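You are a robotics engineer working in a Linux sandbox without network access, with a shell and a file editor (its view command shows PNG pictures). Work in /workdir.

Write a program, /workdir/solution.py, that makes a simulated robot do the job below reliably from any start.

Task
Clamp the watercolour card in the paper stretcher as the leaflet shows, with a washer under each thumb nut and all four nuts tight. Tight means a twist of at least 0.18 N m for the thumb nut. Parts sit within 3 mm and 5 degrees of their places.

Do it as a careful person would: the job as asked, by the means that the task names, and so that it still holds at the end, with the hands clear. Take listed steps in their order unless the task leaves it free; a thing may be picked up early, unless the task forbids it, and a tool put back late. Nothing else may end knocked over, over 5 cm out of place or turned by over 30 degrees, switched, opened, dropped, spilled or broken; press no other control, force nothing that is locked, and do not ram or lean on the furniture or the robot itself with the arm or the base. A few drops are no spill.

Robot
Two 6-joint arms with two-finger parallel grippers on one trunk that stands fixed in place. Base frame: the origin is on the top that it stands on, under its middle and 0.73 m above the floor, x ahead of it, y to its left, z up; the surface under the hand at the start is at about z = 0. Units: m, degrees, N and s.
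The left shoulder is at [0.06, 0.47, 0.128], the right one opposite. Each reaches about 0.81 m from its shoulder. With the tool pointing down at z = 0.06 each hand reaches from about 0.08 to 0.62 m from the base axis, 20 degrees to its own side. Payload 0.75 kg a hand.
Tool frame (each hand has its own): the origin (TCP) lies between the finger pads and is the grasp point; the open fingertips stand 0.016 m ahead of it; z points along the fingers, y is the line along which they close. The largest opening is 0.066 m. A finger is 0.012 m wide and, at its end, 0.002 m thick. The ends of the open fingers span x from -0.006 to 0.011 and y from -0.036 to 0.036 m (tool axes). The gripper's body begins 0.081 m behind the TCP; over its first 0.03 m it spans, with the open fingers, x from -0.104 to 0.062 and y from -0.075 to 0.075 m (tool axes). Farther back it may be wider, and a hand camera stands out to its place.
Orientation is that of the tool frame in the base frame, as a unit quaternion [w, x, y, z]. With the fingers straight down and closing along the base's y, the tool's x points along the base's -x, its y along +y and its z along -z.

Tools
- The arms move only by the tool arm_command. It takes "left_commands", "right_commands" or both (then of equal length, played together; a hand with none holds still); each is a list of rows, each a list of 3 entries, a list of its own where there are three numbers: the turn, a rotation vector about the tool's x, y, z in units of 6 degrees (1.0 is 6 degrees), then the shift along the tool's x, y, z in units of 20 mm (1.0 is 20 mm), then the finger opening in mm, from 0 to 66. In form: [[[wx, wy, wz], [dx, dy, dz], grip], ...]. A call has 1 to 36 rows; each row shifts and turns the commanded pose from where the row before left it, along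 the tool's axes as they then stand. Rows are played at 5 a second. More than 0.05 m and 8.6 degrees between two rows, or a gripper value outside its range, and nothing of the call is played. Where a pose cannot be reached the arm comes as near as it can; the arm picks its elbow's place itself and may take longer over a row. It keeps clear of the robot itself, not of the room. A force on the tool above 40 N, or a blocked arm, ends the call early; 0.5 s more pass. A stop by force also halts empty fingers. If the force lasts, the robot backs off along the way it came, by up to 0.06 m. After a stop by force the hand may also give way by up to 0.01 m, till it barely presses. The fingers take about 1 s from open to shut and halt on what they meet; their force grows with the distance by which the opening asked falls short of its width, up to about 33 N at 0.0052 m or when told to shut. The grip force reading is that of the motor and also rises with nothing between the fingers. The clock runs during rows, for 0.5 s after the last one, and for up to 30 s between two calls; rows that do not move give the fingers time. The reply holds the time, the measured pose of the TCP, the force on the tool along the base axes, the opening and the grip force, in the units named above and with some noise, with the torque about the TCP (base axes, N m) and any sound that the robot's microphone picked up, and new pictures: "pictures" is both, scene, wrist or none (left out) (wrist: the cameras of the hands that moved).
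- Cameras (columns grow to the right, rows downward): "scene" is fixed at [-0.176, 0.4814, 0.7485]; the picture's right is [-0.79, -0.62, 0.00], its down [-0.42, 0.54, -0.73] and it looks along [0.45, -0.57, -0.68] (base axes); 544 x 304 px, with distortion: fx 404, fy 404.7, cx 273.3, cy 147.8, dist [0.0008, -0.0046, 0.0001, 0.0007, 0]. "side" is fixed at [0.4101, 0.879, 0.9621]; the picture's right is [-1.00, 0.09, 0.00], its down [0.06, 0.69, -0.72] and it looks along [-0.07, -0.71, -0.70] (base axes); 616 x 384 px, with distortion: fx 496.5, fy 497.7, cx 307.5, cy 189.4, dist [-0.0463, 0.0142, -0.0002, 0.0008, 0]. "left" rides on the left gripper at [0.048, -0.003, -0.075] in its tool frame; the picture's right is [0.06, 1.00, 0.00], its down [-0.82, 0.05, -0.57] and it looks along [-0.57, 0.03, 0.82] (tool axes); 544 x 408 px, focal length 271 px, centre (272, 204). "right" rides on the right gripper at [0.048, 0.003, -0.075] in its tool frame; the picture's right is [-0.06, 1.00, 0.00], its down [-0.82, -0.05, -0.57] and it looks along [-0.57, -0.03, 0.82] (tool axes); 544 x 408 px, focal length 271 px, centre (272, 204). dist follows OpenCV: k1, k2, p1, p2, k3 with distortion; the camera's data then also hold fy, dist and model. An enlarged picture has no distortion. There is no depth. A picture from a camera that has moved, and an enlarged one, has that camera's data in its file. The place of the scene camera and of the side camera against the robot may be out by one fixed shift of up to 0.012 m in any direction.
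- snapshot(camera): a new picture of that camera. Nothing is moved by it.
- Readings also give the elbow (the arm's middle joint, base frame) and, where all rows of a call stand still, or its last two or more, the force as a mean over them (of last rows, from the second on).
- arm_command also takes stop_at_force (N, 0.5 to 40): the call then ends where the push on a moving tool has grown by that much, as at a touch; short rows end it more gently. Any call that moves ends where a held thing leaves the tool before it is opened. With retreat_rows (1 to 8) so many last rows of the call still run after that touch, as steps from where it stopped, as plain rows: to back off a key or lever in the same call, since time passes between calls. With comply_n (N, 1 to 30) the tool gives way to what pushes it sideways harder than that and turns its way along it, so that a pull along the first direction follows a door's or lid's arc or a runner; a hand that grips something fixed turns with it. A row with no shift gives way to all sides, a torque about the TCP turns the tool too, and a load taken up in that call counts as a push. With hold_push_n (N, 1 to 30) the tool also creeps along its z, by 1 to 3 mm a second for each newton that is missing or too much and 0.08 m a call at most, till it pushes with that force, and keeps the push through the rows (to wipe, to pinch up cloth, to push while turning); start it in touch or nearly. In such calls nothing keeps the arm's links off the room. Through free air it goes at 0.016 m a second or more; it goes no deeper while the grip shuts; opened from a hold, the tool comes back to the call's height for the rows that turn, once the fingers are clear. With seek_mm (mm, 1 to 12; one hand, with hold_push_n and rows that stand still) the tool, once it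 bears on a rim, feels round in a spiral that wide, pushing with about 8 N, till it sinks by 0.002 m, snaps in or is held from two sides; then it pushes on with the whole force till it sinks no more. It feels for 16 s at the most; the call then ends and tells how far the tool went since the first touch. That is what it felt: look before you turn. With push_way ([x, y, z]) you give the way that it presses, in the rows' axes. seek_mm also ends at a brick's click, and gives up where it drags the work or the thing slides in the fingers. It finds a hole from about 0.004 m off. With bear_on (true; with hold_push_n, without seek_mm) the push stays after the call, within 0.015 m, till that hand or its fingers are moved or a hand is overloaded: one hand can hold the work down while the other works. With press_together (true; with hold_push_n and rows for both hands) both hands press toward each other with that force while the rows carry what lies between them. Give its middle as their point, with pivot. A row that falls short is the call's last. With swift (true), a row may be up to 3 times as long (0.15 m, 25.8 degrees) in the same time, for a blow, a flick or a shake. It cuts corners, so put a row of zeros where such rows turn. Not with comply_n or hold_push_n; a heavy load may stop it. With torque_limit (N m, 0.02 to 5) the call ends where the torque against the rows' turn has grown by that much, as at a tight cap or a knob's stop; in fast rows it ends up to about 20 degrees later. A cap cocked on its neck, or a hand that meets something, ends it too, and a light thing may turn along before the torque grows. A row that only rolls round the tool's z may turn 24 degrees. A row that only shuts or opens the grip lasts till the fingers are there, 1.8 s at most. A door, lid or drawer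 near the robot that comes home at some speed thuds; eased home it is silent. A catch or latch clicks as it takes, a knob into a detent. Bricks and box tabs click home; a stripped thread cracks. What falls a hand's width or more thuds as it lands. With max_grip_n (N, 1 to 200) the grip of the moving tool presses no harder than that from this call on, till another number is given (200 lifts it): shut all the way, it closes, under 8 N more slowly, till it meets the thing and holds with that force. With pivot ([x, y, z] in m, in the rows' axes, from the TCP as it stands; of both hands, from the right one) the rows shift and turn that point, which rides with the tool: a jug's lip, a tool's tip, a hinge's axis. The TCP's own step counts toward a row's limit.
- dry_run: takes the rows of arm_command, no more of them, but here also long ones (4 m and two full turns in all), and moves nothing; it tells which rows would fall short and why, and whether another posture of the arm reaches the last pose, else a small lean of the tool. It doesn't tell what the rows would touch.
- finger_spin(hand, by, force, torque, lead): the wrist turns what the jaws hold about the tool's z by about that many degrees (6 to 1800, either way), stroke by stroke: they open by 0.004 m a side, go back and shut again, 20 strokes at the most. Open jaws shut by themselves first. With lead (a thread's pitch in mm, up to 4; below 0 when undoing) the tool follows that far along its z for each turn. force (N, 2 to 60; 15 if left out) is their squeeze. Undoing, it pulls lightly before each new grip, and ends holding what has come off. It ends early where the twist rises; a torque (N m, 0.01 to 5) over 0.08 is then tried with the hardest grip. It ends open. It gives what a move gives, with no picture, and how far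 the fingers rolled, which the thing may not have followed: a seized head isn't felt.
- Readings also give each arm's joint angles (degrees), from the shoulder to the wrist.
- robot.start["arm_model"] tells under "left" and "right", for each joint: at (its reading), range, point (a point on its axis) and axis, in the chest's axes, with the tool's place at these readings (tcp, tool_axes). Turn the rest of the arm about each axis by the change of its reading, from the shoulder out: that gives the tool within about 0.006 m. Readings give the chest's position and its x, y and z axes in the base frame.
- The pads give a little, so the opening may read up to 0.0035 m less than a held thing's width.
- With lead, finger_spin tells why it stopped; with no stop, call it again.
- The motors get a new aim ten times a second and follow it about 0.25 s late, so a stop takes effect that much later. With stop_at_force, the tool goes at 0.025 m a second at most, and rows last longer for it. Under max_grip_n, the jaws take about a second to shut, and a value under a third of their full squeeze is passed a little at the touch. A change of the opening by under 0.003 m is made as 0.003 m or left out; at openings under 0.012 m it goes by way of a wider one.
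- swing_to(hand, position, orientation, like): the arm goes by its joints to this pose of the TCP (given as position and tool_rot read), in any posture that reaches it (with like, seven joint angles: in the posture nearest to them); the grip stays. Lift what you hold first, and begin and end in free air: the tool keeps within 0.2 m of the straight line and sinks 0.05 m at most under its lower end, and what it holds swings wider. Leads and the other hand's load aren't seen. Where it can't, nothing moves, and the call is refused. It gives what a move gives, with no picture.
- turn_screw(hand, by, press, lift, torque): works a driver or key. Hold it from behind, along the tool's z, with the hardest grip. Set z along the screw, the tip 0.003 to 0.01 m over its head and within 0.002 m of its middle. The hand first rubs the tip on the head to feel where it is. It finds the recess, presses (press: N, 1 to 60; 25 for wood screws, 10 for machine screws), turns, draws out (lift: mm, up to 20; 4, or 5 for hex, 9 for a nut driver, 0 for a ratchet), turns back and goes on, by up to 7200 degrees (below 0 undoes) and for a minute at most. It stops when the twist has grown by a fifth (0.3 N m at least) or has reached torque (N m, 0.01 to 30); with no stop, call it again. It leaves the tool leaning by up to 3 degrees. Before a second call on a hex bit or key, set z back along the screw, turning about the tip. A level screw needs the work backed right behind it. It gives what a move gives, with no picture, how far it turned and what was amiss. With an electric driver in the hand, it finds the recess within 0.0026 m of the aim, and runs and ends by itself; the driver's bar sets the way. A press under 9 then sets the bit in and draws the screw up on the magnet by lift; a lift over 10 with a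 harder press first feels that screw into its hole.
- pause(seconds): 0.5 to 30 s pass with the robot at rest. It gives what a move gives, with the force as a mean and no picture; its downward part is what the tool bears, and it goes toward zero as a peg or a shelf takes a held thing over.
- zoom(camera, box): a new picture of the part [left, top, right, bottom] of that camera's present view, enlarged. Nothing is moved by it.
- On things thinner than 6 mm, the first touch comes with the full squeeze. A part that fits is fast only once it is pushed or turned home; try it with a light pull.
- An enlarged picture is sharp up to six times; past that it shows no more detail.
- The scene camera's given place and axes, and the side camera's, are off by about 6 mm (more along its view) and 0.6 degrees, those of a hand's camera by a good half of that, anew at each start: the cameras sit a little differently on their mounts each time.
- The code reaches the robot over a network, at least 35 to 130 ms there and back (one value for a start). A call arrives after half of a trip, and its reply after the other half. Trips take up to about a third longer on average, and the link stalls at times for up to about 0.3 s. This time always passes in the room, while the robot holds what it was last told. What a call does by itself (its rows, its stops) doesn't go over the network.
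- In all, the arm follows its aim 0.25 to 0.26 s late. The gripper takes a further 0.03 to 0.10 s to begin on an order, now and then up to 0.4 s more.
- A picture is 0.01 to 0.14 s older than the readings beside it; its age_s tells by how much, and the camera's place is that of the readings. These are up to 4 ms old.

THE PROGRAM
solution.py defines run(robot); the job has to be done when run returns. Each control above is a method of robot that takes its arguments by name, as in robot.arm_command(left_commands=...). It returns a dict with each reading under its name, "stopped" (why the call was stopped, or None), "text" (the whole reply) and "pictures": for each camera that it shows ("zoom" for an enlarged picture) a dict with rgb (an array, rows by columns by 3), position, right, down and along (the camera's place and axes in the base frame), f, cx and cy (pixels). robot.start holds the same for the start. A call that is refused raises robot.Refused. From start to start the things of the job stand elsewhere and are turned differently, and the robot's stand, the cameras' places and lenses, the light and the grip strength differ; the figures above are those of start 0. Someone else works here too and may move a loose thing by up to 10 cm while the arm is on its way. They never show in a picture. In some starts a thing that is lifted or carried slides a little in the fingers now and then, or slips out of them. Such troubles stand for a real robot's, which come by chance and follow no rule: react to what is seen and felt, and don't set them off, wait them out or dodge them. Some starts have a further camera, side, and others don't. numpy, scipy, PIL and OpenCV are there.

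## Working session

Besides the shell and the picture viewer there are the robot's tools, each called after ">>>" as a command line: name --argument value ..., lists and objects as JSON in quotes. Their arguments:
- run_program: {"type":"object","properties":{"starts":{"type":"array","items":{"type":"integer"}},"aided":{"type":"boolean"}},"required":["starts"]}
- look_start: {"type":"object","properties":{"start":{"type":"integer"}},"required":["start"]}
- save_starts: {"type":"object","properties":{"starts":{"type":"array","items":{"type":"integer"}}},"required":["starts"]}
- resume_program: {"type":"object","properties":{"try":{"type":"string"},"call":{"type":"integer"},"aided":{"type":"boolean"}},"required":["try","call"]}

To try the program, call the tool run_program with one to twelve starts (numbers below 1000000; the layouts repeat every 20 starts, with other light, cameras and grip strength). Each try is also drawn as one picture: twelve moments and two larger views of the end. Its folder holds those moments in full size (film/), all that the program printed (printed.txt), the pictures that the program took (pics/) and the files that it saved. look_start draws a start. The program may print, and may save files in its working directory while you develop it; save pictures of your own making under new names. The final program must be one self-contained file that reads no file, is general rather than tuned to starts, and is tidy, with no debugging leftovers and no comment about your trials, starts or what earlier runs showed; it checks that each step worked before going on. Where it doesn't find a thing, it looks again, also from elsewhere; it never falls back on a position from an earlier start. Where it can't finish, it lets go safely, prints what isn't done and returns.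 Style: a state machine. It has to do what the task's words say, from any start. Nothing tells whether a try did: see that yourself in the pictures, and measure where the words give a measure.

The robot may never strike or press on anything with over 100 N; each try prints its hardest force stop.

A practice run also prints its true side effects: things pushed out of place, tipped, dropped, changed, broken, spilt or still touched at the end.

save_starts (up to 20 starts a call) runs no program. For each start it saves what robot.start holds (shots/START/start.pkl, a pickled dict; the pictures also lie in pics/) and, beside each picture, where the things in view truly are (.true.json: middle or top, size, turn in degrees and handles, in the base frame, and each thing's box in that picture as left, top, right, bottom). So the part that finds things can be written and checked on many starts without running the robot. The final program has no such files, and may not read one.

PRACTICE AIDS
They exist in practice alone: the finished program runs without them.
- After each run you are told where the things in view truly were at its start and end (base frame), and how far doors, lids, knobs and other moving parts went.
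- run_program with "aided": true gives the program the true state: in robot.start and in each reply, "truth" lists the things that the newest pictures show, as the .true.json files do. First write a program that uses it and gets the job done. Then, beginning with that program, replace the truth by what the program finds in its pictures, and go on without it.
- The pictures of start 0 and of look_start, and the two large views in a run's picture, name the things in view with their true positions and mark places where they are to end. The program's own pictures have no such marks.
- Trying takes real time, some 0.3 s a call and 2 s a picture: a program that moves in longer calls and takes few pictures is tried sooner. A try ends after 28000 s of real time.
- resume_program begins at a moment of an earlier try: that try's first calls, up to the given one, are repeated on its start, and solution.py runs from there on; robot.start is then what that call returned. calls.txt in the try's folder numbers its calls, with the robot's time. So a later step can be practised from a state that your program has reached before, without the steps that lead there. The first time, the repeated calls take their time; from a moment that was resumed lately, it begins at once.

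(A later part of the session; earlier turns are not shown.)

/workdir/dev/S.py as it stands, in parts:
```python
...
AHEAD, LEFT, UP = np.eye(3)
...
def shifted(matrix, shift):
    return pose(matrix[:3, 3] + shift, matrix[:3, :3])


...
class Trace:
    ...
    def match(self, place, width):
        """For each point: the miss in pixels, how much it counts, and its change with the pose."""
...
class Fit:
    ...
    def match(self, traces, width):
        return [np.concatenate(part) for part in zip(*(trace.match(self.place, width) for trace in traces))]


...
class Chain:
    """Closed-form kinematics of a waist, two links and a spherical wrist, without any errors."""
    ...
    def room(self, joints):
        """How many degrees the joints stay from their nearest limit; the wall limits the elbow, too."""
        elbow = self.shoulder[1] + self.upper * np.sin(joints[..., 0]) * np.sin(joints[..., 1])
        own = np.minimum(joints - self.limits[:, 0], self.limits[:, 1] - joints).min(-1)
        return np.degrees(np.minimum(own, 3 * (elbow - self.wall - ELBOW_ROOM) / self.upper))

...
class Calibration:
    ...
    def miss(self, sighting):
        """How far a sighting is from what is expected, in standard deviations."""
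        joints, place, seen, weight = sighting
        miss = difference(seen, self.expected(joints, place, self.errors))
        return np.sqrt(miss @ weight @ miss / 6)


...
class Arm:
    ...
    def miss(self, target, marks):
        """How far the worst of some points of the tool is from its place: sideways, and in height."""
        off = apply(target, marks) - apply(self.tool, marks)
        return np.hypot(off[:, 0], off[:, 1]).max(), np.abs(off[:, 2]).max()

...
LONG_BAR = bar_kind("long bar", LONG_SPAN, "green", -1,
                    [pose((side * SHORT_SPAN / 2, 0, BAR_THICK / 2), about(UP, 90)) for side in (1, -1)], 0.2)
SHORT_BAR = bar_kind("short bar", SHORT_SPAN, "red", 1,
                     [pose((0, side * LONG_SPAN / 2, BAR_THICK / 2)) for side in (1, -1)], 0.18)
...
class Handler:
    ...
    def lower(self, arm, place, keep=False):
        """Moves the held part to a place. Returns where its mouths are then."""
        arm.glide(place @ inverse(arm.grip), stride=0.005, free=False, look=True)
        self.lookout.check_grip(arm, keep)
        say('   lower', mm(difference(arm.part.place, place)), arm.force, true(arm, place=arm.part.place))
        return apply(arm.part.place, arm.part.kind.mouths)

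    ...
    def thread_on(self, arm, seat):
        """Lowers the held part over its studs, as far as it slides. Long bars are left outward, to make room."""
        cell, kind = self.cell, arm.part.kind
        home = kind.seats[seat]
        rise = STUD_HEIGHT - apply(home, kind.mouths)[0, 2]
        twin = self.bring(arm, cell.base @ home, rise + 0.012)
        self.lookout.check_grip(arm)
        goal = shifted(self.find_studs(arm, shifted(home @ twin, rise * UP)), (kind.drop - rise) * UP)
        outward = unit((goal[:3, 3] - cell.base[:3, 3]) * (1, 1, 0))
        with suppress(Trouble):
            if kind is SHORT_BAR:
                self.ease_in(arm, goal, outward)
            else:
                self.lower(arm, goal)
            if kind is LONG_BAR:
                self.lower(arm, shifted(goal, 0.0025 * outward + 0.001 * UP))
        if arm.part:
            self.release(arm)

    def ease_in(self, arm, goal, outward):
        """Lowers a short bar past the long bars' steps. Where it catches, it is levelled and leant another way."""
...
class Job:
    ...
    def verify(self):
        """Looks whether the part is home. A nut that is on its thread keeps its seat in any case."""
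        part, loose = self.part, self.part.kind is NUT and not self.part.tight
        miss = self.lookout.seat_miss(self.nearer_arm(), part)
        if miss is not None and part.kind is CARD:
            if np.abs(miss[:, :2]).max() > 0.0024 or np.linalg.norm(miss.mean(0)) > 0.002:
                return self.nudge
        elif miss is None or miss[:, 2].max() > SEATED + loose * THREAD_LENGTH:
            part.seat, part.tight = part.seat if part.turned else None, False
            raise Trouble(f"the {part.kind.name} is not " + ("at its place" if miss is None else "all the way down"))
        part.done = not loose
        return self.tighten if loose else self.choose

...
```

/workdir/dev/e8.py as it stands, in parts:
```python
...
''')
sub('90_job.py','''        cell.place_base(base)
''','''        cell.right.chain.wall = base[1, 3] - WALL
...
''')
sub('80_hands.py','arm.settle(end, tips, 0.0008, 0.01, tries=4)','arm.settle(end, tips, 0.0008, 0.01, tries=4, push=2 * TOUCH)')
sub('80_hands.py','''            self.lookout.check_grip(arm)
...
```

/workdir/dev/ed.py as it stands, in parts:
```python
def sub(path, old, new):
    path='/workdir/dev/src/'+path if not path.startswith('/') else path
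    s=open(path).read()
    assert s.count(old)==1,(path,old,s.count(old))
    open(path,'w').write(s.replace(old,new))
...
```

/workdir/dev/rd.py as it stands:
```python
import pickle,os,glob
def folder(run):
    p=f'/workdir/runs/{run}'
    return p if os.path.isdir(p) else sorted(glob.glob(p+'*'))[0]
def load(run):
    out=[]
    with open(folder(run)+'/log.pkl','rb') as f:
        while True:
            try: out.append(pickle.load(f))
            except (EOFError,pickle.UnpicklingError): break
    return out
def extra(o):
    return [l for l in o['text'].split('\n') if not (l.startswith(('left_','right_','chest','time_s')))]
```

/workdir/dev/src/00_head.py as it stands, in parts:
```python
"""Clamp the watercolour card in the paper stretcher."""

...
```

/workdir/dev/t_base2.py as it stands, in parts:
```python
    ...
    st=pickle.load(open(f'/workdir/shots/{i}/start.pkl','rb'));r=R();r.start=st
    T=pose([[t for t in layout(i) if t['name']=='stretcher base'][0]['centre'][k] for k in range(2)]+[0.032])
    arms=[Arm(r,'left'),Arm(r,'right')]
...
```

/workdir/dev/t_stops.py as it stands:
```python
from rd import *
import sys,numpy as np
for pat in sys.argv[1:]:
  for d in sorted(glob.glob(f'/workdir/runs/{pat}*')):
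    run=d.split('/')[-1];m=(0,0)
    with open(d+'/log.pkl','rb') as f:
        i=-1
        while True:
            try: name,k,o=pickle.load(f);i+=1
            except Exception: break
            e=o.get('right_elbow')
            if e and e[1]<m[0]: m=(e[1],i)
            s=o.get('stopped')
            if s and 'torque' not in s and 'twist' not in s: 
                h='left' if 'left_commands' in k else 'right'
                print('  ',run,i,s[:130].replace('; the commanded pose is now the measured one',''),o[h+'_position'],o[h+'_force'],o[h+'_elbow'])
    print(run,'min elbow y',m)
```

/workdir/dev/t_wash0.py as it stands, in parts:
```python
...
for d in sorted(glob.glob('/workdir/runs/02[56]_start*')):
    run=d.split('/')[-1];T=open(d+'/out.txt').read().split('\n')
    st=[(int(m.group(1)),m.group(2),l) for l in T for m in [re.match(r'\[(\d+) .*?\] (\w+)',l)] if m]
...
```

```bash
cd /workdir/dev && cat > t_card.py <<'EOF'
from rd import *
import sys,numpy as np,re
for pat in sys.argv[1:]:
  for d in sorted(glob.glob(f'/workdir/runs/{pat}*')):
    run=d.split('/')[-1];H=[];ex=None
    st=[];kind=''
    for l in open(d+'/out.txt'):
        m=re.match(r'\[(\d+) .*?\] (\w+) ?(\w*)',l)
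        if m:
            kind=m.group(3) or kind;st.append((int(m.group(1)),m.group(2)[:4]+'-'+kind[:4]))
    with open(d+'/log.pkl','rb') as f:
        i=-1
        while True:
            try: name,k,o=pickle.load(f);i+=1
            except Exception: break
            T={t['name']:t for t in o.get('truth') or []}
            if 'watercolour card' in T and 'stretcher base' in T:
                c,b=T['watercolour card'],T['stretcher base'];ex=(c,b)
                if c['centre'][2]<.0365 and abs(c['centre'][0]-.36)<.02:
                    e=np.round(1000*np.subtract(c['centre'],b['centre'])[:2]).astype(int)
                    if not H or np.abs(H[-1][1]-e).max()>=1:H.append((i,e,[s for n,s in st if n<i][-1]))
    print(run,' '.join(f'{i}{s}({e[0]},{e[1]})' for i,e,s in H[:1]+[b for a,b in zip(H,H[1:]) if 'thum' not in b[2]][:8]+H[-1:]))
print(ex)
EOF
python3 t_card.py 026 025_start13 025_start15
```

```text
026_start21 54SEAT-card(0,-5) 62NUDG-card(1,-1) 853TIGH-thum(0,-1)
026_start24 54SEAT-card(0,2) 62NUDG-card(0,3) 63NUDG-card(1,3) 65NUDG-card(1,2) 67NUDG-card(0,0) 848TIGH-thum(0,0)
026_start25 56SEAT-card(-1,3) 65NUDG-card(0,3) 69NUDG-card(-1,-1) 164SEAT-long(-3,0) 955TIGH-thum(-3,0)
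026_start29 55SEAT-card(-1,2) 64NUDG-card(-1,3) 67NUDG-card(-1,2) 68NUDG-card(-2,-1) 902TIGH-thum(-2,0)
026_start31 67SEAT-card(1,3) 78NUDG-card(1,2) 81NUDG-card(-1,-2) 87NUDG-card(0,-1) 88NUDG-card(2,2) 90NUDG-card(2,3) 93NUDG-card(1,1) 133SEAT-long(3,0) 263SEAT-shor(3,1) 273SEAT-shor(3,0)
026_start32 70INSP-card(2,13) 167NUDG-card(3,13) 168NUDG-card(0,6) 169NUDG-card(-1,3) 170NUDG-card(0,3) 170NUDG-card(0,3)
026_start36 56SEAT-card(-1,1) 66NUDG-card(0,1) 67NUDG-card(0,2) 71NUDG-card(0,1) 77NUDG-card(0,2) 78NUDG-card(1,2) 82NUDG-card(0,0) 857TIGH-thum(0,0)
026_start39 54SEAT-card(0,2) 64NUDG-card(0,3) 65NUDG-card(1,3) 67NUDG-card(0,2) 68NUDG-card(-1,0) 800TIGH-thum(-1,0)
025_start13 68SEAT-card(0,3) 80NUDG-card(-1,2) 83NUDG-card(-2,0) 168SEAT-shor(-2,-1) 181TAKE-shor(-2,0) 211SEAT-shor(-1,0) 214SEAT-shor(-2,0) 215SEAT-shor(-2,-1) 838TIGH-thum(-1,0)
025_start15 78SEAT-card(-1,2) 87NUDG-card(-1,3) 89NUDG-card(-1,2) 92NUDG-card(-1,-1) 557SEAT-shor(-2,-2) 1198SEAT-thum(-2,-2)
({'name': 'watercolour card', 'centre': [0.357, -0.06, 0.035], 'size': [0.21, 0.148, 0.002], 'yaw': -91.0, 'tilt': 0, 'foot_top_z': [0.034, 0.036]}, {'name': 'stretcher base', 'centre': [0.359, -0.058, 0.041], 'size': [0.26, 0.2, 0.057], 'yaw': -91.0, 'tilt': 0, 'foot_top_z': [0.012, 0.069]})
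```

```bash
cd /workdir && for r in 026_start21 026_start25 026_start29 026_start31 026_start36 026_start39 025_start13; do echo $r; awk '/INSPECT long/{exit} /move|seated|touch|dragged|  base|down/{print}' runs/$r/out.txt | cut -c1-165; done
```

```text
026_start21
   move right cost 26 seat 0 pitch 90 [-27.   0. 105.] [354.11 -95.27  35.  ]
   base 0.92 0.85 122 [ 0.   -0.    0.1   0.28  0.16 -0.01]
   down [-0.1   0.29  0.02 -0.52  0.46 -0.83] [ 0.2 -0.3  2. ]
   base 0.94 0.86 226 [ 0.   -0.   -0.16 -0.12 -0.26 -0.  ]
   seated? 0.99 1.00 2 [-0.42  0.07  0.76 -0.26 -5.19  1.09]     TRUE err [-0.  -0.3  0.1] dyaw -0.3 tilt 0/0 [0.36, -0.113, 0.036] #57
   touch [ 0.   -0.22  0.07  1.02  0.89 -4.1 ] [ 1.3  2.5 11.7]
   dragged [ 0.26 -0.33  0.11  1.    0.1   3.24] [-1.2 -3.4 10.3]
   base 0.94 0.86 225 [-0.   -0.    0.02 -0.12 -0.04 -0.02]
   seated? 0.99 1.00 2 [ 0.24  0.14  0.79  0.51 -1.05  0.57]     TRUE err [-0.4 -0.2  0.5] dyaw -0.2 tilt 0/0 [0.361, -0.109, 0.035] #69
026_start25
   move right cost 25 seat 0 pitch 90 [-27.   0. 105.] [ 372.63 -102.6    35.  ]
   base 0.94 0.85 131 [-0.    0.   -0.04 -0.18  0.11  0.01]
   down [-0.06  0.35 -0.13 -1.4   0.25  1.19] [0.6 0.  1.8]
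   base 0.97 0.88 225 [-0.    0.    0.03  0.46  0.22  0.03]
   seated? 0.99 1.00 2 [-0.17  0.05 -0.29 -0.75  2.48  0.42]     TRUE err [ 0.5 -0.2  0.5] dyaw -0.3 tilt 0/0 [0.359, -0.105, 0.035] #60
   touch [ 0.35 -0.2   0.2  -0.34  1.07 -3.64] [-1.7 -1.   9. ]
   dragged [ 0.65 -0.37  0.13 -0.24  2.61  3.93] [ 2.5  5.7 12.8]
   base 0.97 0.87 224 [-0.    0.    0.04 -0.02  0.12  0.01]
   seated? 0.99 0.96 2 [ 0.11 -0.01  0.06 -1.05 -0.74  0.55]     TRUE err [0.2 0.7 0.6] dyaw 0.1 tilt 0/0 [0.359, -0.109, 0.035] #71
026_start29
   move right cost 26 seat 0 pitch 90 [-27.   0. 105.] [347.55 -97.17  35.  ]
   base 0.96 0.90 112 [-0.   -0.    0.    0.05 -0.15  0.01]
   down [-0.14  0.48 -0.14 -1.28 -0.09 -0.29] [ 0.9 -1.4  1.7]
   base 0.93 0.78 237 [-0.    0.   -0.04  0.03  0.61 -0.09]
   seated? 0.99 1.00 2 [-0.1  -0.12 -0.41 -1.26  2.33 -0.04]     TRUE err [-0.2  0.8 -0.1] dyaw -0.4 tilt 0/0 [0.359, -0.106, 0.035] #59
   touch [ 0.21 -0.31  0.34  0.44  0.15 -3.51] [ 1.  -1.  14.2]
   dragged [ 0.56 -0.29  0.23 -0.65  2.42  4.33] [ 1.1  4.8 13. ]
   base 0.97 0.90 243 [ 0.    0.    0.12  0.52 -0.43  0.18]
   seated? 0.99 0.99 2 [ 0.27 -0.08 -0.18 -1.57 -0.81  0.51]     TRUE err [1.  0.2 0.6] dyaw -0.1 tilt 0/0 [0.358, -0.109, 0.035] #71
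026_start31
   move right cost 25 seat 0 pitch 90 [-17.   0. 105.] [ 366.6  -122.27   35.  ]
   base 0.87 0.85 117 [ 0.   -0.    0.18  0.07  0.15 -0.01]
   down [ 0.09  0.32 -0.17  0.23  0.46 -0.66] [ 1.  -0.4  2.6]
   base 0.94 0.87 222 [ 0.   -0.   -0.18 -0.71 -0.67  0.1 ]
   seated? 0.98 0.88 2 [-0.05 -0.13 -0.11  1.21  2.47  0.39]     TRUE err [-0.4 -1.   0.5] dyaw -0.1 tilt 0/0 [0.361, -0.105, 0.035] #71
   touch [ 0.16 -0.26  0.05  1.09 -0.14 -4.26] [ 1.4  0.8 11.9]
   dragged [ 0.5  -0.39  0.02  0.6   1.44  3.99] [ 0.7  2.8 13.8]
   base 0.92 0.80 222 [ 0.   -0.   -0.01  0.23 -0.07 -0.01]
   seated? 0.99 0.99 2 [-0.09 -0.4   0.1  -1.47 -1.67  0.26]     TRUE err [-0.9 -0.3  0.3] dyaw 0.1 tilt 0/0 [0.359, -0.11, 0.035] #83
   touch [ 0.07 -0.17  0.07  0.68  1.14 -4.54] [-1.  -0.4 11.9]
   dragged [ 0.48 -0.37  0.09  1.1   2.04  3.95] [ 2.   2.  14.3]
   base 0.91 0.76 219 [ 0.   -0.    0.03 -0.1   0.21  0.03]
   seated? 0.99 1.00 2 [ 0.18 -0.05  0.28  1.1   1.19  0.43]     TRUE err [-0.4 -0.2  0.5] dyaw 0.3 tilt 0/0 [0.361, -0.107, 0.035] #95
026_start36
   move right cost 25 seat 0 pitch 90 [-27.   0. 105.] [359.64 -44.26  35.  ]
   base 0.81 0.68 131 [ 0.    0.   -0.05  0.02 -0.09 -0.01]
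   down [ 0.    0.04 -0.18 -0.41 -1.15  0.29] [2.2 0.7 1.4]
   base 0.93 0.76 230 [-0.    0.    0.05  0.25  0.12 -0.07]
   seated? 0.99 1.00 2 [-0.19  0.33 -1.25 -0.95  1.45  1.01]     TRUE err [ 0.3  0.5 -0.1] dyaw -0.2 tilt 0/1 [0.359, -0.057, 0.036] #60
   touch [ 0.41 -0.29 -0.09  1.23  0.68 -4.25] [-0.8 -0.3  9.4]
   dragged [ 0.42 -0.31  0.19 -0.11  2.    3.09] [ 1.2  3.4 12.8]
   base 0.93 0.80 228 [-0.    0.    0.02 -0.19  0.15 -0.04]
   seated? 0.99 1.00 2 [-0.14  0.1  -0.73  0.07  1.61  0.52]     TRUE err [0.1 0.8 0.4] dyaw 0.3 tilt 0/0 [0.36, -0.057, 0.035] #73
   touch [ 0.23 -0.31 -0.06 -0.27  0.07 -4.28] [ 0.3  2.4 10.7]
   dragged [ 0.7  -0.39  0.2   0.48  1.81  4.15] [ 2.1  4.1 12.7]
   base 0.91 0.71 229 [-0.    0.    0.02  0.15 -0.07 -0.08]
   seated? 0.99 0.99 2 [ 0.14  0.05 -0.64 -0.66 -0.35  0.42]     TRUE err [-0.4 -0.2  0.2] dyaw 0.4 tilt 0/0 [0.36, -0.058, 0.035] #84
026_start39
   move right cost 26 seat 0 pitch 90 [-17.   0. 105.] [ 377.47 -118.89   35.  ]
   base 0.90 0.73 123 [-0.   -0.    0.11 -0.05  0.15 -0.  ]
   down [-0.03  0.33 -0.13  0.17 -0.15 -0.71] [-0.8  0.4  0.8]
   base 0.96 0.89 232 [ 0.   -0.   -0.21 -0.3  -0.03  0.01]
   seated? 0.99 0.99 2 [-0.01  0.13 -0.32  0.02  2.17  0.48]     TRUE err [-0.3  0.3  0.5] dyaw -0.4 tilt 0/0 [0.36, -0.106, 0.035] #58
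   touch [ 0.25 -0.16 -0.1   0.92  0.41 -3.67] [ 1.4  0.7 11.2]
   dragged [ 0.52 -0.29  0.14  0.27  1.95  3.89] [ 0.2  0.8 10.1]
   base 0.94 0.84 233 [ 0.   -0.   -0.02  0.06  0.02 -0.08]
   seated? 0.99 0.99 2 [ 0.32 -0.02 -0.27 -0.66 -0.46  0.45]     TRUE err [ 0.1 -0.3  0.4] dyaw -0.4 tilt 0/0 [0.359, -0.108, 0.035] #70
025_start13
   move right cost 25 seat 0 pitch 90 [-27.   0. 105.] [374.4  -56.02  35.  ]
   down [-0.04  0.17  0.02 -0.47  0.27 -0.2 ] [0.7 0.6 1.7]
   base 0.94 0.85 239 [-0.    0.   -0.05  0.14 -0.01  0.1 ]
   seated? 0.99 0.99 2 [-0.05 -0.02 -0.01 -0.26  2.81  0.64]     TRUE err [-0.1 -0.2  0.7] dyaw -0.1 tilt 0/0 [0.36, -0.055, 0.035] #73
   touch [-0.01  0.03 -0.03 -0.44  0.25  0.35] [1.  1.2 9.8]
   dragged [ 0.39 -0.23  0.08 -0.44  1.87  3.95] [ 0.5  4.6 12.6]
   base 0.96 0.91 238 [-0.   -0.    0.05 -0.24  0.01  0.15]
   seated? 0.99 0.99 2 [-0.12 -0.36  0.28 -1.43 -0.18  0.71]     TRUE err [ 0.5 -0.2  1. ] dyaw 0.3 tilt 0/0 [0.358, -0.058, 0.035] #85
```

```bash
cd /workdir/dev && cat > e9.py <<'EOF'
from ed import *
sub('80_hands.py','''            if kind is SHORT_BAR:
                self.ease_in(arm, goal, outward)
            else:
                self.lower(arm, goal)
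            if kind is LONG_BAR:
                self.lower(arm, shifted(goal, 0.0025 * outward + 0.001 * UP))
''','''            if kind is SHORT_BAR:
                self.ease_in(arm, goal, outward)
            elif kind is LONG_BAR:
                for out, height in ((0, 0.008), (0.0025, 0.006), (0.0025, 0.001)):
                    self.lower(arm, shifted(goal, out * outward + height * UP))
            else:
                self.lower(arm, goal)
''')
sub('80_hands.py','''        """Lowers the held part over its studs, as far as it slides. Long bars are left outward, to make room."""''',
'''        """Lowers the held part over its studs, as far as it slides.

        A long bar is drawn outward to make room for the short ones, before it comes down on the card.
        """''')
sub('90_job.py','''            if np.abs(miss[:, :2]).max() > 0.0024 or np.linalg.norm(miss.mean(0)) > 0.002:
''','''            if np.abs(miss[:, :2]).max() > 0.0026 or np.linalg.norm(miss.mean(0)[:2]) > 0.0011 + 0.00015 * part.setbacks:
''')
EOF
python3 e9.py && echo 'LIMIT[0]=3600' > x12.py && cd .. && python3 dev/build.py dev/xjob.py dev/x12.py && python3 -m pyflakes dev/S.py 2>&1 | head
```

```text
python3.13: No module named pyflakes
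```

>>> run_program --starts '[42,43,47,48,50,52,54,58]' --aided true

```text
start 42: the program ran to its end; ended at 2254 s after 1002 calls; force stops 0; side effects: none; picture: runs/027_start42/film.png
truly, at the start (base frame, m): watercolour card middle [0.42, 0.222, 0.041], turned -90.0 degrees; long clamp bar middle [0.36, -0.243, 0.02], turned 0.0 degrees; short clamp bar middle [0.36, -0.363, 0.02], turned 0.0 degrees; long clamp bar middle [0.36, -0.303, 0.02], turned 0.0 degrees; short clamp bar middle [0.333, -0.484, 0.018], turned 108.0 degrees; washer middle [0.3, 0.307, 0.022], turned -90.0 degrees; washer middle [0.3, 0.25, 0.022], turned -90.0 degrees; washer middle [0.3, 0.193, 0.022], turned -90.0 degrees; washer middle [0.3, 0.136, 0.022], turned -90.0 degrees; thumb nut middle [0.435, 0.103, 0.02], turned -85.0 degrees; thumb nut middle [0.19, 0.3, 0.012], turned 138.0 degrees; thumb nut middle [0.18, 0.222, 0.008], turned -142.0 degrees; thumb nut middle [0.189, -0.082, 0.012], turned -118.0 degrees; brush handle middle [0.33, 0.417, 0.053], turned -90.0 degrees; stretcher base middle [0.36, -0.058, 0.041], turned -90.0 degrees; stretcher parts board middle [0.36, -0.058, 0.02], turned -90.0 degrees
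truly, at the end (base frame, m): watercolour card middle [0.357, -0.06, 0.035], turned -90.0 degrees; long clamp bar middle [0.277, -0.06, 0.044], turned 90.0 degrees; short clamp bar middle [0.358, -0.173, 0.044], turned 0.0 degrees; long clamp bar middle [0.441, -0.06, 0.044], turned 90.0 degrees; short clamp bar middle [0.359, 0.053, 0.044], turned 180.0 degrees; washer middle [0.275, -0.172, 0.054], turned -125.0 degrees; washer middle [0.439, -0.173, 0.054], turned -149.0 degrees; washer middle [0.441, 0.053, 0.054], turned -90.0 degrees; washer middle [0.277, 0.054, 0.054], turned -75.0 degrees; thumb nut middle [0.276, 0.054, 0.064], turned -114.0 degrees; thumb nut middle [0.439, -0.173, 0.064], turned 121.0 degrees; thumb nut middle [0.44, 0.053, 0.064], turned -78.0 degrees; thumb nut middle [0.275, -0.172, 0.064], turned -141.0 degrees; brush handle middle [0.33, 0.417, 0.053], turned -90.0 degrees; brush head middle [0.25, 0.417, 0.041], turned -90.0 degrees; water pot middle [0.33, 0.497, 0.036], turned -90.0 degrees
solution.py:650: RuntimeWarning: invalid value encountered in arccos
  bend = np.arccos(np.minimum(1, (x * x + y * y + z * z - self.upper ** 2 - self.fore ** 2)
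The card is clamped, and all four thumb nuts are tight.

start 43: the program ran to its end; ended at 2095 s after 905 calls; force stops 0; side effects: none; picture: runs/027_start43/film.png
truly, at the start (base frame, m): watercolour card middle [0.42, 0.222, 0.041], turned -90.0 degrees; long clamp bar middle [0.36, -0.243, 0.02], turned 0.0 degrees; short clamp bar middle [0.36, -0.363, 0.02], turned 0.0 degrees; long clamp bar middle [0.36, -0.303, 0.02], turned 0.0 degrees; short clamp bar middle [0.354, -0.438, 0.02], turned 6.0 degrees; washer middle [0.3, 0.307, 0.022], turned -90.0 degrees; washer middle [0.3, 0.25, 0.022], turned -90.0 degrees; washer middle [0.3, 0.193, 0.022], turned -90.0 degrees; washer middle [0.3, 0.136, 0.022], turned -90.0 degrees; thumb nut middle [0.171, 0.274, 0.008], turned 37.0 degrees; thumb nut middle [0.221, -0.026, 0.02], turned -147.0 degrees; thumb nut middle [0.149, 0.168, 0.008], turned -117.0 degrees; thumb nut middle [0.468, 0.103, 0.02], turned 119.0 degrees; stretcher base middle [0.36, -0.058, 0.041], turned -90.0 degrees; stretcher parts board middle [0.36, -0.058, 0.02], turned -90.0 degrees; brush handle middle [0.33, 0.417, 0.053], turned -90.0 degrees
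truly, at the end (base frame, m): watercolour card middle [0.358, -0.06, 0.035], turned -90.0 degrees; long clamp bar middle [0.275, -0.06, 0.044], turned 90.0 degrees; short clamp bar middle [0.358, -0.173, 0.044], turned 0.0 degrees; long clamp bar middle [0.441, -0.059, 0.044], turned 90.0 degrees; short clamp bar middle [0.359, 0.054, 0.044], turned 180.0 degrees; washer middle [0.439, -0.173, 0.054], turned -56.0 degrees; washer middle [0.275, -0.172, 0.054], turned -7.0 degrees; washer middle [0.441, 0.053, 0.054], turned -68.0 degrees; washer middle [0.277, 0.054, 0.054], turned -83.0 degrees; thumb nut middle [0.275, -0.172, 0.064], turned 123.0 degrees; thumb nut middle [0.439, -0.173, 0.064], turned -136.0 degrees; thumb nut middle [0.44, 0.053, 0.064], turned -55.0 degrees; thumb nut middle [0.276, 0.054, 0.064], turned 46.0 degrees; brush handle middle [0.33, 0.417, 0.053], turned -90.0 degrees; brush head middle [0.25, 0.417, 0.041], turned -90.0 degrees; water pot middle [0.33, 0.497, 0.036], turned -90.0 degrees
The card is clamped, and all four thumb nuts are tight.

start 47: the program ran to its end; ended at 2049 s after 935 calls; force stops 0; side effects: none; picture: runs/027_start47/film.png
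truly, at the start (base frame, m): watercolour card middle [0.42, 0.222, 0.041], turned -90.0 degrees; long clamp bar middle [0.408, -0.235, 0.02], turned -5.0 degrees; short clamp bar middle [0.36, -0.363, 0.02], turned 0.0 degrees; long clamp bar middle [0.36, -0.303, 0.02], turned 0.0 degrees; short clamp bar middle [0.4, -0.478, 0.018], turned 40.0 degrees; washer middle [0.3, 0.307, 0.022], turned -90.0 degrees; washer middle [0.3, 0.25, 0.022], turned -90.0 degrees; washer middle [0.3, 0.193, 0.022], turned -90.0 degrees; washer middle [0.3, 0.136, 0.022], turned -90.0 degrees; thumb nut middle [0.227, -0.019, 0.02], turned -56.0 degrees; thumb nut middle [0.172, -0.021, 0.008], turned 101.0 degrees; thumb nut middle [0.381, 0.101, 0.02], turned -102.0 degrees; thumb nut middle [0.156, 0.262, 0.008], turned -32.0 degrees; stretcher base middle [0.36, -0.058, 0.041], turned -90.0 degrees; brush handle middle [0.33, 0.417, 0.053], turned -90.0 degrees; stretcher parts board middle [0.36, -0.058, 0.02], turned -90.0 degrees
truly, at the end (base frame, m): watercolour card middle [0.358, -0.058, 0.035], turned -92.0 degrees; long clamp bar middle [0.275, -0.059, 0.044], turned 89.0 degrees; short clamp bar middle [0.357, -0.173, 0.044], turned 0.0 degrees; long clamp bar middle [0.441, -0.061, 0.044], turned 89.0 degrees; short clamp bar middle [0.359, 0.053, 0.044], turned 179.0 degrees; washer middle [0.439, -0.173, 0.054], turned -113.0 degrees; washer middle [0.275, -0.172, 0.054], turned -98.0 degrees; washer middle [0.44, 0.053, 0.054], turned -83.0 degrees; washer middle [0.276, 0.054, 0.054], turned -83.0 degrees; thumb nut middle [0.277, 0.054, 0.064], turned -127.0 degrees; thumb nut middle [0.275, -0.172, 0.064], turned 128.0 degrees; thumb nut middle [0.441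, 0.053, 0.064], turned -147.0 degrees; thumb nut middle [0.439, -0.173, 0.064], turned -18.0 degrees; brush handle middle [0.33, 0.417, 0.053], turned -90.0 degrees; brush head middle [0.25, 0.417, 0.041], turned -90.0 degrees; water pot middle [0.33, 0.497, 0.036], turned -90.0 degrees
The card is clamped, and all four thumb nuts are tight.

start 48: the program ran to its end; ended at 2054 s after 904 calls; force stops 0; side effects: none; picture: runs/027_start48/film.png
truly, at the start (base frame, m): watercolour card middle [0.42, 0.222, 0.041], turned -90.0 degrees; long clamp bar middle [0.272, -0.231, 0.02], turned 173.0 degrees; short clamp bar middle [0.36, -0.363, 0.02], turned 0.0 degrees; long clamp bar middle [0.36, -0.303, 0.02], turned 0.0 degrees; short clamp bar middle [0.345, -0.45, 0.02], turned 10.0 degrees; washer middle [0.3, 0.307, 0.022], turned -90.0 degrees; washer middle [0.3, 0.25, 0.022], turned -90.0 degrees; washer middle [0.3, 0.193, 0.022], turned -90.0 degrees; washer middle [0.3, 0.136, 0.022], turned -90.0 degrees; thumb nut middle [0.172, 0.086, 0.008], turned -28.0 degrees; thumb nut middle [0.253, 0.191, 0.02], turned -29.0 degrees; thumb nut middle [0.159, 0.255, 0.008], turned 150.0 degrees; thumb nut middle [0.16, 0.204, 0.008], turned 121.0 degrees; stretcher base middle [0.36, -0.058, 0.041], turned -90.0 degrees; stretcher parts board middle [0.36, -0.058, 0.02], turned -90.0 degrees; brush handle middle [0.33, 0.417, 0.053], turned -90.0 degrees
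truly, at the end (base frame, m): watercolour card middle [0.357, -0.06, 0.035], turned -90.0 degrees; long clamp bar middle [0.276, -0.058, 0.044], turned -90.0 degrees; short clamp bar middle [0.358, -0.173, 0.044], turned 0.0 degrees; long clamp bar middle [0.44, -0.059, 0.044], turned 90.0 degrees; short clamp bar middle [0.359, 0.054, 0.044], turned 179.0 degrees; washer middle [0.438, -0.173, 0.054], turned -100.0 degrees; washer middle [0.275, -0.171, 0.054], turned -57.0 degrees; washer middle [0.441, 0.053, 0.054], turned -93.0 degrees; washer middle [0.277, 0.054, 0.054], turned -87.0 degrees; thumb nut middle [0.276, 0.054, 0.064], turned 174.0 degrees; thumb nut middle [0.44, 0.053, 0.064], turned -55.0 degrees; thumb nut middle [0.439, -0.173, 0.064], turned -162.0 degrees; thumb nut middle [0.275, -0.172, 0.064], turned 150.0 degrees; brush handle middle [0.33, 0.417, 0.053], turned -90.0 degrees; brush head middle [0.25, 0.417, 0.041], turned -90.0 degrees; water pot middle [0.33, 0.497, 0.036], turned -90.0 degrees
The card is clamped, and all four thumb nuts are tight.

start 50: the program ran to its end; ended at 2078 s after 892 calls; force stops 0; side effects: none; picture: runs/027_start50/film.png
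truly, at the start (base frame, m): watercolour card middle [0.42, 0.222, 0.041], turned -90.0 degrees; long clamp bar middle [0.36, -0.243, 0.02], turned 0.0 degrees; short clamp bar middle [0.425, -0.363, 0.02], turned -4.0 degrees; long clamp bar middle [0.36, -0.303, 0.02], turned 0.0 degrees; short clamp bar middle [0.414, -0.501, 0.008], turned -180.0 degrees; washer middle [0.3, 0.307, 0.022], turned -90.0 degrees; washer middle [0.3, 0.25, 0.022], turned -90.0 degrees; washer middle [0.3, 0.193, 0.022], turned -90.0 degrees; washer middle [0.3, 0.136, 0.022], turned -90.0 degrees; thumb nut middle [0.172, 0.053, 0.008], turned -5.0 degrees; thumb nut middle [0.183, 0.119, 0.012], turned 89.0 degrees; thumb nut middle [0.144, 0.133, 0.008], turned 176.0 degrees; thumb nut middle [0.262, 0.175, 0.02], turned -176.0 degrees; stretcher base middle [0.36, -0.058, 0.041], turned -90.0 degrees; brush handle middle [0.33, 0.417, 0.053], turned -90.0 degrees; stretcher parts board middle [0.36, -0.058, 0.02], turned -90.0 degrees
truly, at the end (base frame, m): watercolour card middle [0.358, -0.059, 0.035], turned -91.0 degrees; long clamp bar middle [0.277, -0.056, 0.044], turned 88.0 degrees; short clamp bar middle [0.356, -0.172, 0.044], turned -1.0 degrees; long clamp bar middle [0.441, -0.06, 0.044], turned 89.0 degrees; short clamp bar middle [0.362, 0.055, 0.044], turned -2.0 degrees; washer middle [0.437, -0.175, 0.054], turned -69.0 degrees; washer middle [0.273, -0.169, 0.054], turned -14.0 degrees; washer middle [0.443, 0.052, 0.054], turned -92.0 degrees; washer middle [0.279, 0.057, 0.054], turned -88.0 degrees; thumb nut middle [0.279, 0.056, 0.064], turned -167.0 degrees; thumb nut middle [0.438, -0.174, 0.064], turned -74.0 degrees; thumb nut middle [0.443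, 0.052, 0.064], turned -95.0 degrees; thumb nut middle [0.274, -0.17, 0.064], turned 127.0 degrees; brush handle middle [0.33, 0.417, 0.053], turned -90.0 degrees; brush head middle [0.25, 0.417, 0.041], turned -90.0 degrees; water pot middle [0.33, 0.497, 0.036], turned -90.0 degrees
The card is clamped, and all four thumb nuts are tight.

start 52: the program ran to its end; ended at 2261 s after 1048 calls; force stops 0; side effects: none; picture: runs/027_start52/film.png
truly, at the start (base frame, m): watercolour card middle [0.42, 0.272, 0.041], turned -90.0 degrees; long clamp bar middle [0.36, -0.193, 0.02], turned 0.0 degrees; short clamp bar middle [0.36, -0.313, 0.02], turned 0.0 degrees; long clamp bar middle [0.36, -0.253, 0.02], turned 0.0 degrees; short clamp bar middle [0.307, -0.428, 0.018], turned 58.0 degrees; washer middle [0.3, 0.357, 0.022], turned -90.0 degrees; washer middle [0.3, 0.3, 0.022], turned -90.0 degrees; washer middle [0.3, 0.243, 0.022], turned -90.0 degrees; washer middle [0.3, 0.186, 0.022], turned -90.0 degrees; thumb nut middle [0.24, 0.316, 0.02], turned -74.0 degrees; thumb nut middle [0.178, 0.072, 0.008], turned 30.0 degrees; thumb nut middle [0.147, 0.351, 0.008], turned 162.0 degrees; thumb nut middle [0.513, 0.274, 0.02], turned -2.0 degrees; stretcher base middle [0.36, -0.008, 0.041], turned -90.0 degrees; stretcher parts board middle [0.36, -0.008, 0.02], turned -90.0 degrees; brush handle middle [0.33, 0.467, 0.053], turned -90.0 degrees
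truly, at the end (base frame, m): watercolour card middle [0.358, -0.008, 0.035], turned -93.0 degrees; long clamp bar middle [0.276, -0.007, 0.044], turned 88.0 degrees; short clamp bar middle [0.355, -0.122, 0.044], turned -2.0 degrees; long clamp bar middle [0.441, -0.011, 0.044], turned 88.0 degrees; short clamp bar middle [0.361, 0.105, 0.044], turned -2.0 degrees; washer middle [0.274, -0.119, 0.054], turned 19.0 degrees; washer middle [0.443, 0.101, 0.054], turned -37.0 degrees; washer middle [0.436, -0.124, 0.054], turned 22.0 degrees; washer middle [0.28, 0.107, 0.054], turned -108.0 degrees; thumb nut middle [0.437, -0.124, 0.064], turned -45.0 degrees; thumb nut middle [0.28, 0.106, 0.064], turned -145.0 degrees; thumb nut middle [0.273, -0.12, 0.064], turned 148.0 degrees; thumb nut middle [0.444, 0.102, 0.064], turned 168.0 degrees; brush handle middle [0.33, 0.467, 0.053], turned -90.0 degrees; brush head middle [0.25, 0.467, 0.041], turned -90.0 degrees; water pot middle [0.33, 0.547, 0.036], turned -90.0 degrees
The card is clamped, and all four thumb nuts are tight.

start 54: the program ran to its end; ended at 2089 s after 986 calls; force stops 0; side effects: none; picture: runs/027_start54/film.png
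truly, at the start (base frame, m): watercolour card middle [0.42, 0.222, 0.041], turned -90.0 degrees; long clamp bar middle [0.36, -0.243, 0.02], turned 0.0 degrees; short clamp bar middle [0.329, -0.497, 0.008], turned 171.0 degrees; long clamp bar middle [0.35, -0.337, 0.02], turned 6.0 degrees; short clamp bar middle [0.283, -0.411, 0.02], turned -174.0 degrees; washer middle [0.3, 0.307, 0.022], turned -90.0 degrees; washer middle [0.3, 0.25, 0.022], turned -90.0 degrees; washer middle [0.3, 0.193, 0.022], turned -90.0 degrees; washer middle [0.3, 0.136, 0.022], turned -90.0 degrees; thumb nut middle [0.217, 0.153, 0.02], turned 1.0 degrees; thumb nut middle [0.502, 0.044, 0.02], turned -101.0 degrees; thumb nut middle [0.189, 0.331, 0.01], turned -110.0 degrees; thumb nut middle [0.21, 0.107, 0.02], turned 150.0 degrees; stretcher base middle [0.36, -0.058, 0.041], turned -90.0 degrees; stretcher parts board middle [0.36, -0.058, 0.02], turned -90.0 degrees; brush handle middle [0.33, 0.417, 0.053], turned -90.0 degrees
truly, at the end (base frame, m): watercolour card middle [0.358, -0.058, 0.035], turned -91.0 degrees; long clamp bar middle [0.277, -0.057, 0.044], turned 89.0 degrees; short clamp bar middle [0.36, 0.055, 0.044], turned -1.0 degrees; long clamp bar middle [0.441, -0.06, 0.044], turned 89.0 degrees; short clamp bar middle [0.358, -0.173, 0.044], turned 180.0 degrees; washer middle [0.441, 0.053, 0.054], turned -92.0 degrees; washer middle [0.277, 0.055, 0.054], turned -107.0 degrees; thumb nut middle [0.275, -0.171, 0.064], turned -63.0 degrees; thumb nut middle [0.277, 0.055, 0.064], turned -174.0 degrees; thumb nut middle [0.439, -0.173, 0.064], turned -125.0 degrees; thumb nut middle [0.441, 0.053, 0.064], turned 156.0 degrees; brush handle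 middle [0.33, 0.417, 0.053], turned -90.0 degrees; brush head middle [0.25, 0.417, 0.041], turned -90.0 degrees; water pot middle [0.33, 0.497, 0.036], turned -90.0 degrees; water pot lid middle [0.25, 0.497, 0.018], turned -90.0 degrees; pan carrier middle [0.405, 0.517, 0.018], turned -90.0 degrees
solution.py:650: RuntimeWarning: invalid value encountered in arccos
  bend = np.arccos(np.minimum(1, (x * x + y * y + z * z - self.upper ** 2 - self.fore ** 2)
The card is clamped, and all four thumb nuts are tight.

start 58: the program ran to its end; ended at 2071 s after 821 calls; force stops 0; side effects: none; picture: runs/027_start58/film.png
truly, at the start (base frame, m): watercolour card middle [0.42, 0.222, 0.041], turned -90.0 degrees; long clamp bar middle [0.36, -0.243, 0.02], turned 0.0 degrees; short clamp bar middle [0.312, -0.366, 0.02], turned 176.0 degrees; long clamp bar middle [0.36, -0.303, 0.02], turned 0.0 degrees; short clamp bar middle [0.355, -0.491, 0.015], turned 17.0 degrees; washer middle [0.3, 0.307, 0.022], turned -90.0 degrees; washer middle [0.3, 0.25, 0.022], turned -90.0 degrees; washer middle [0.3, 0.193, 0.022], turned -90.0 degrees; washer middle [0.3, 0.136, 0.022], turned -90.0 degrees; thumb nut middle [0.177, 0.333, 0.008], turned 17.0 degrees; thumb nut middle [0.176, 0.226, 0.008], turned 3.0 degrees; thumb nut middle [0.189, -0.049, 0.011], turned -173.0 degrees; thumb nut middle [0.226, 0.021, 0.02], turned -149.0 degrees; stretcher base middle [0.36, -0.058, 0.041], turned -90.0 degrees; brush handle middle [0.33, 0.417, 0.053], turned -90.0 degrees; stretcher parts board middle [0.36, -0.058, 0.02], turned -90.0 degrees
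truly, at the end (base frame, m): watercolour card middle [0.357, -0.062, 0.035], turned -91.0 degrees; long clamp bar middle [0.277, -0.06, 0.044], turned 90.0 degrees; short clamp bar middle [0.358, -0.173, 0.044], turned 180.0 degrees; long clamp bar middle [0.441, -0.06, 0.044], turned 90.0 degrees; short clamp bar middle [0.359, 0.054, 0.044], turned 180.0 degrees; washer middle [0.275, -0.173, 0.054], turned -143.0 degrees; washer middle [0.439, -0.172, 0.054], turned -15.0 degrees; washer middle [0.44, 0.054, 0.054], turned -71.0 degrees; washer middle [0.277, 0.054, 0.054], turned -86.0 degrees; thumb nut middle [0.275, -0.172, 0.064], turned 34.0 degrees; thumb nut middle [0.44, 0.053, 0.064], turned 96.0 degrees; thumb nut middle [0.439, -0.173, 0.064], turned -134.0 degrees; thumb nut middle [0.276, 0.054, 0.064], turned 100.0 degrees; brush handle middle [0.33, 0.417, 0.053], turned -90.0 degrees; brush head middle [0.25, 0.417, 0.041], turned -90.0 degrees; water pot middle [0.33, 0.497, 0.036], turned -90.0 degrees
The card is clamped, and all four thumb nuts are tight.
```

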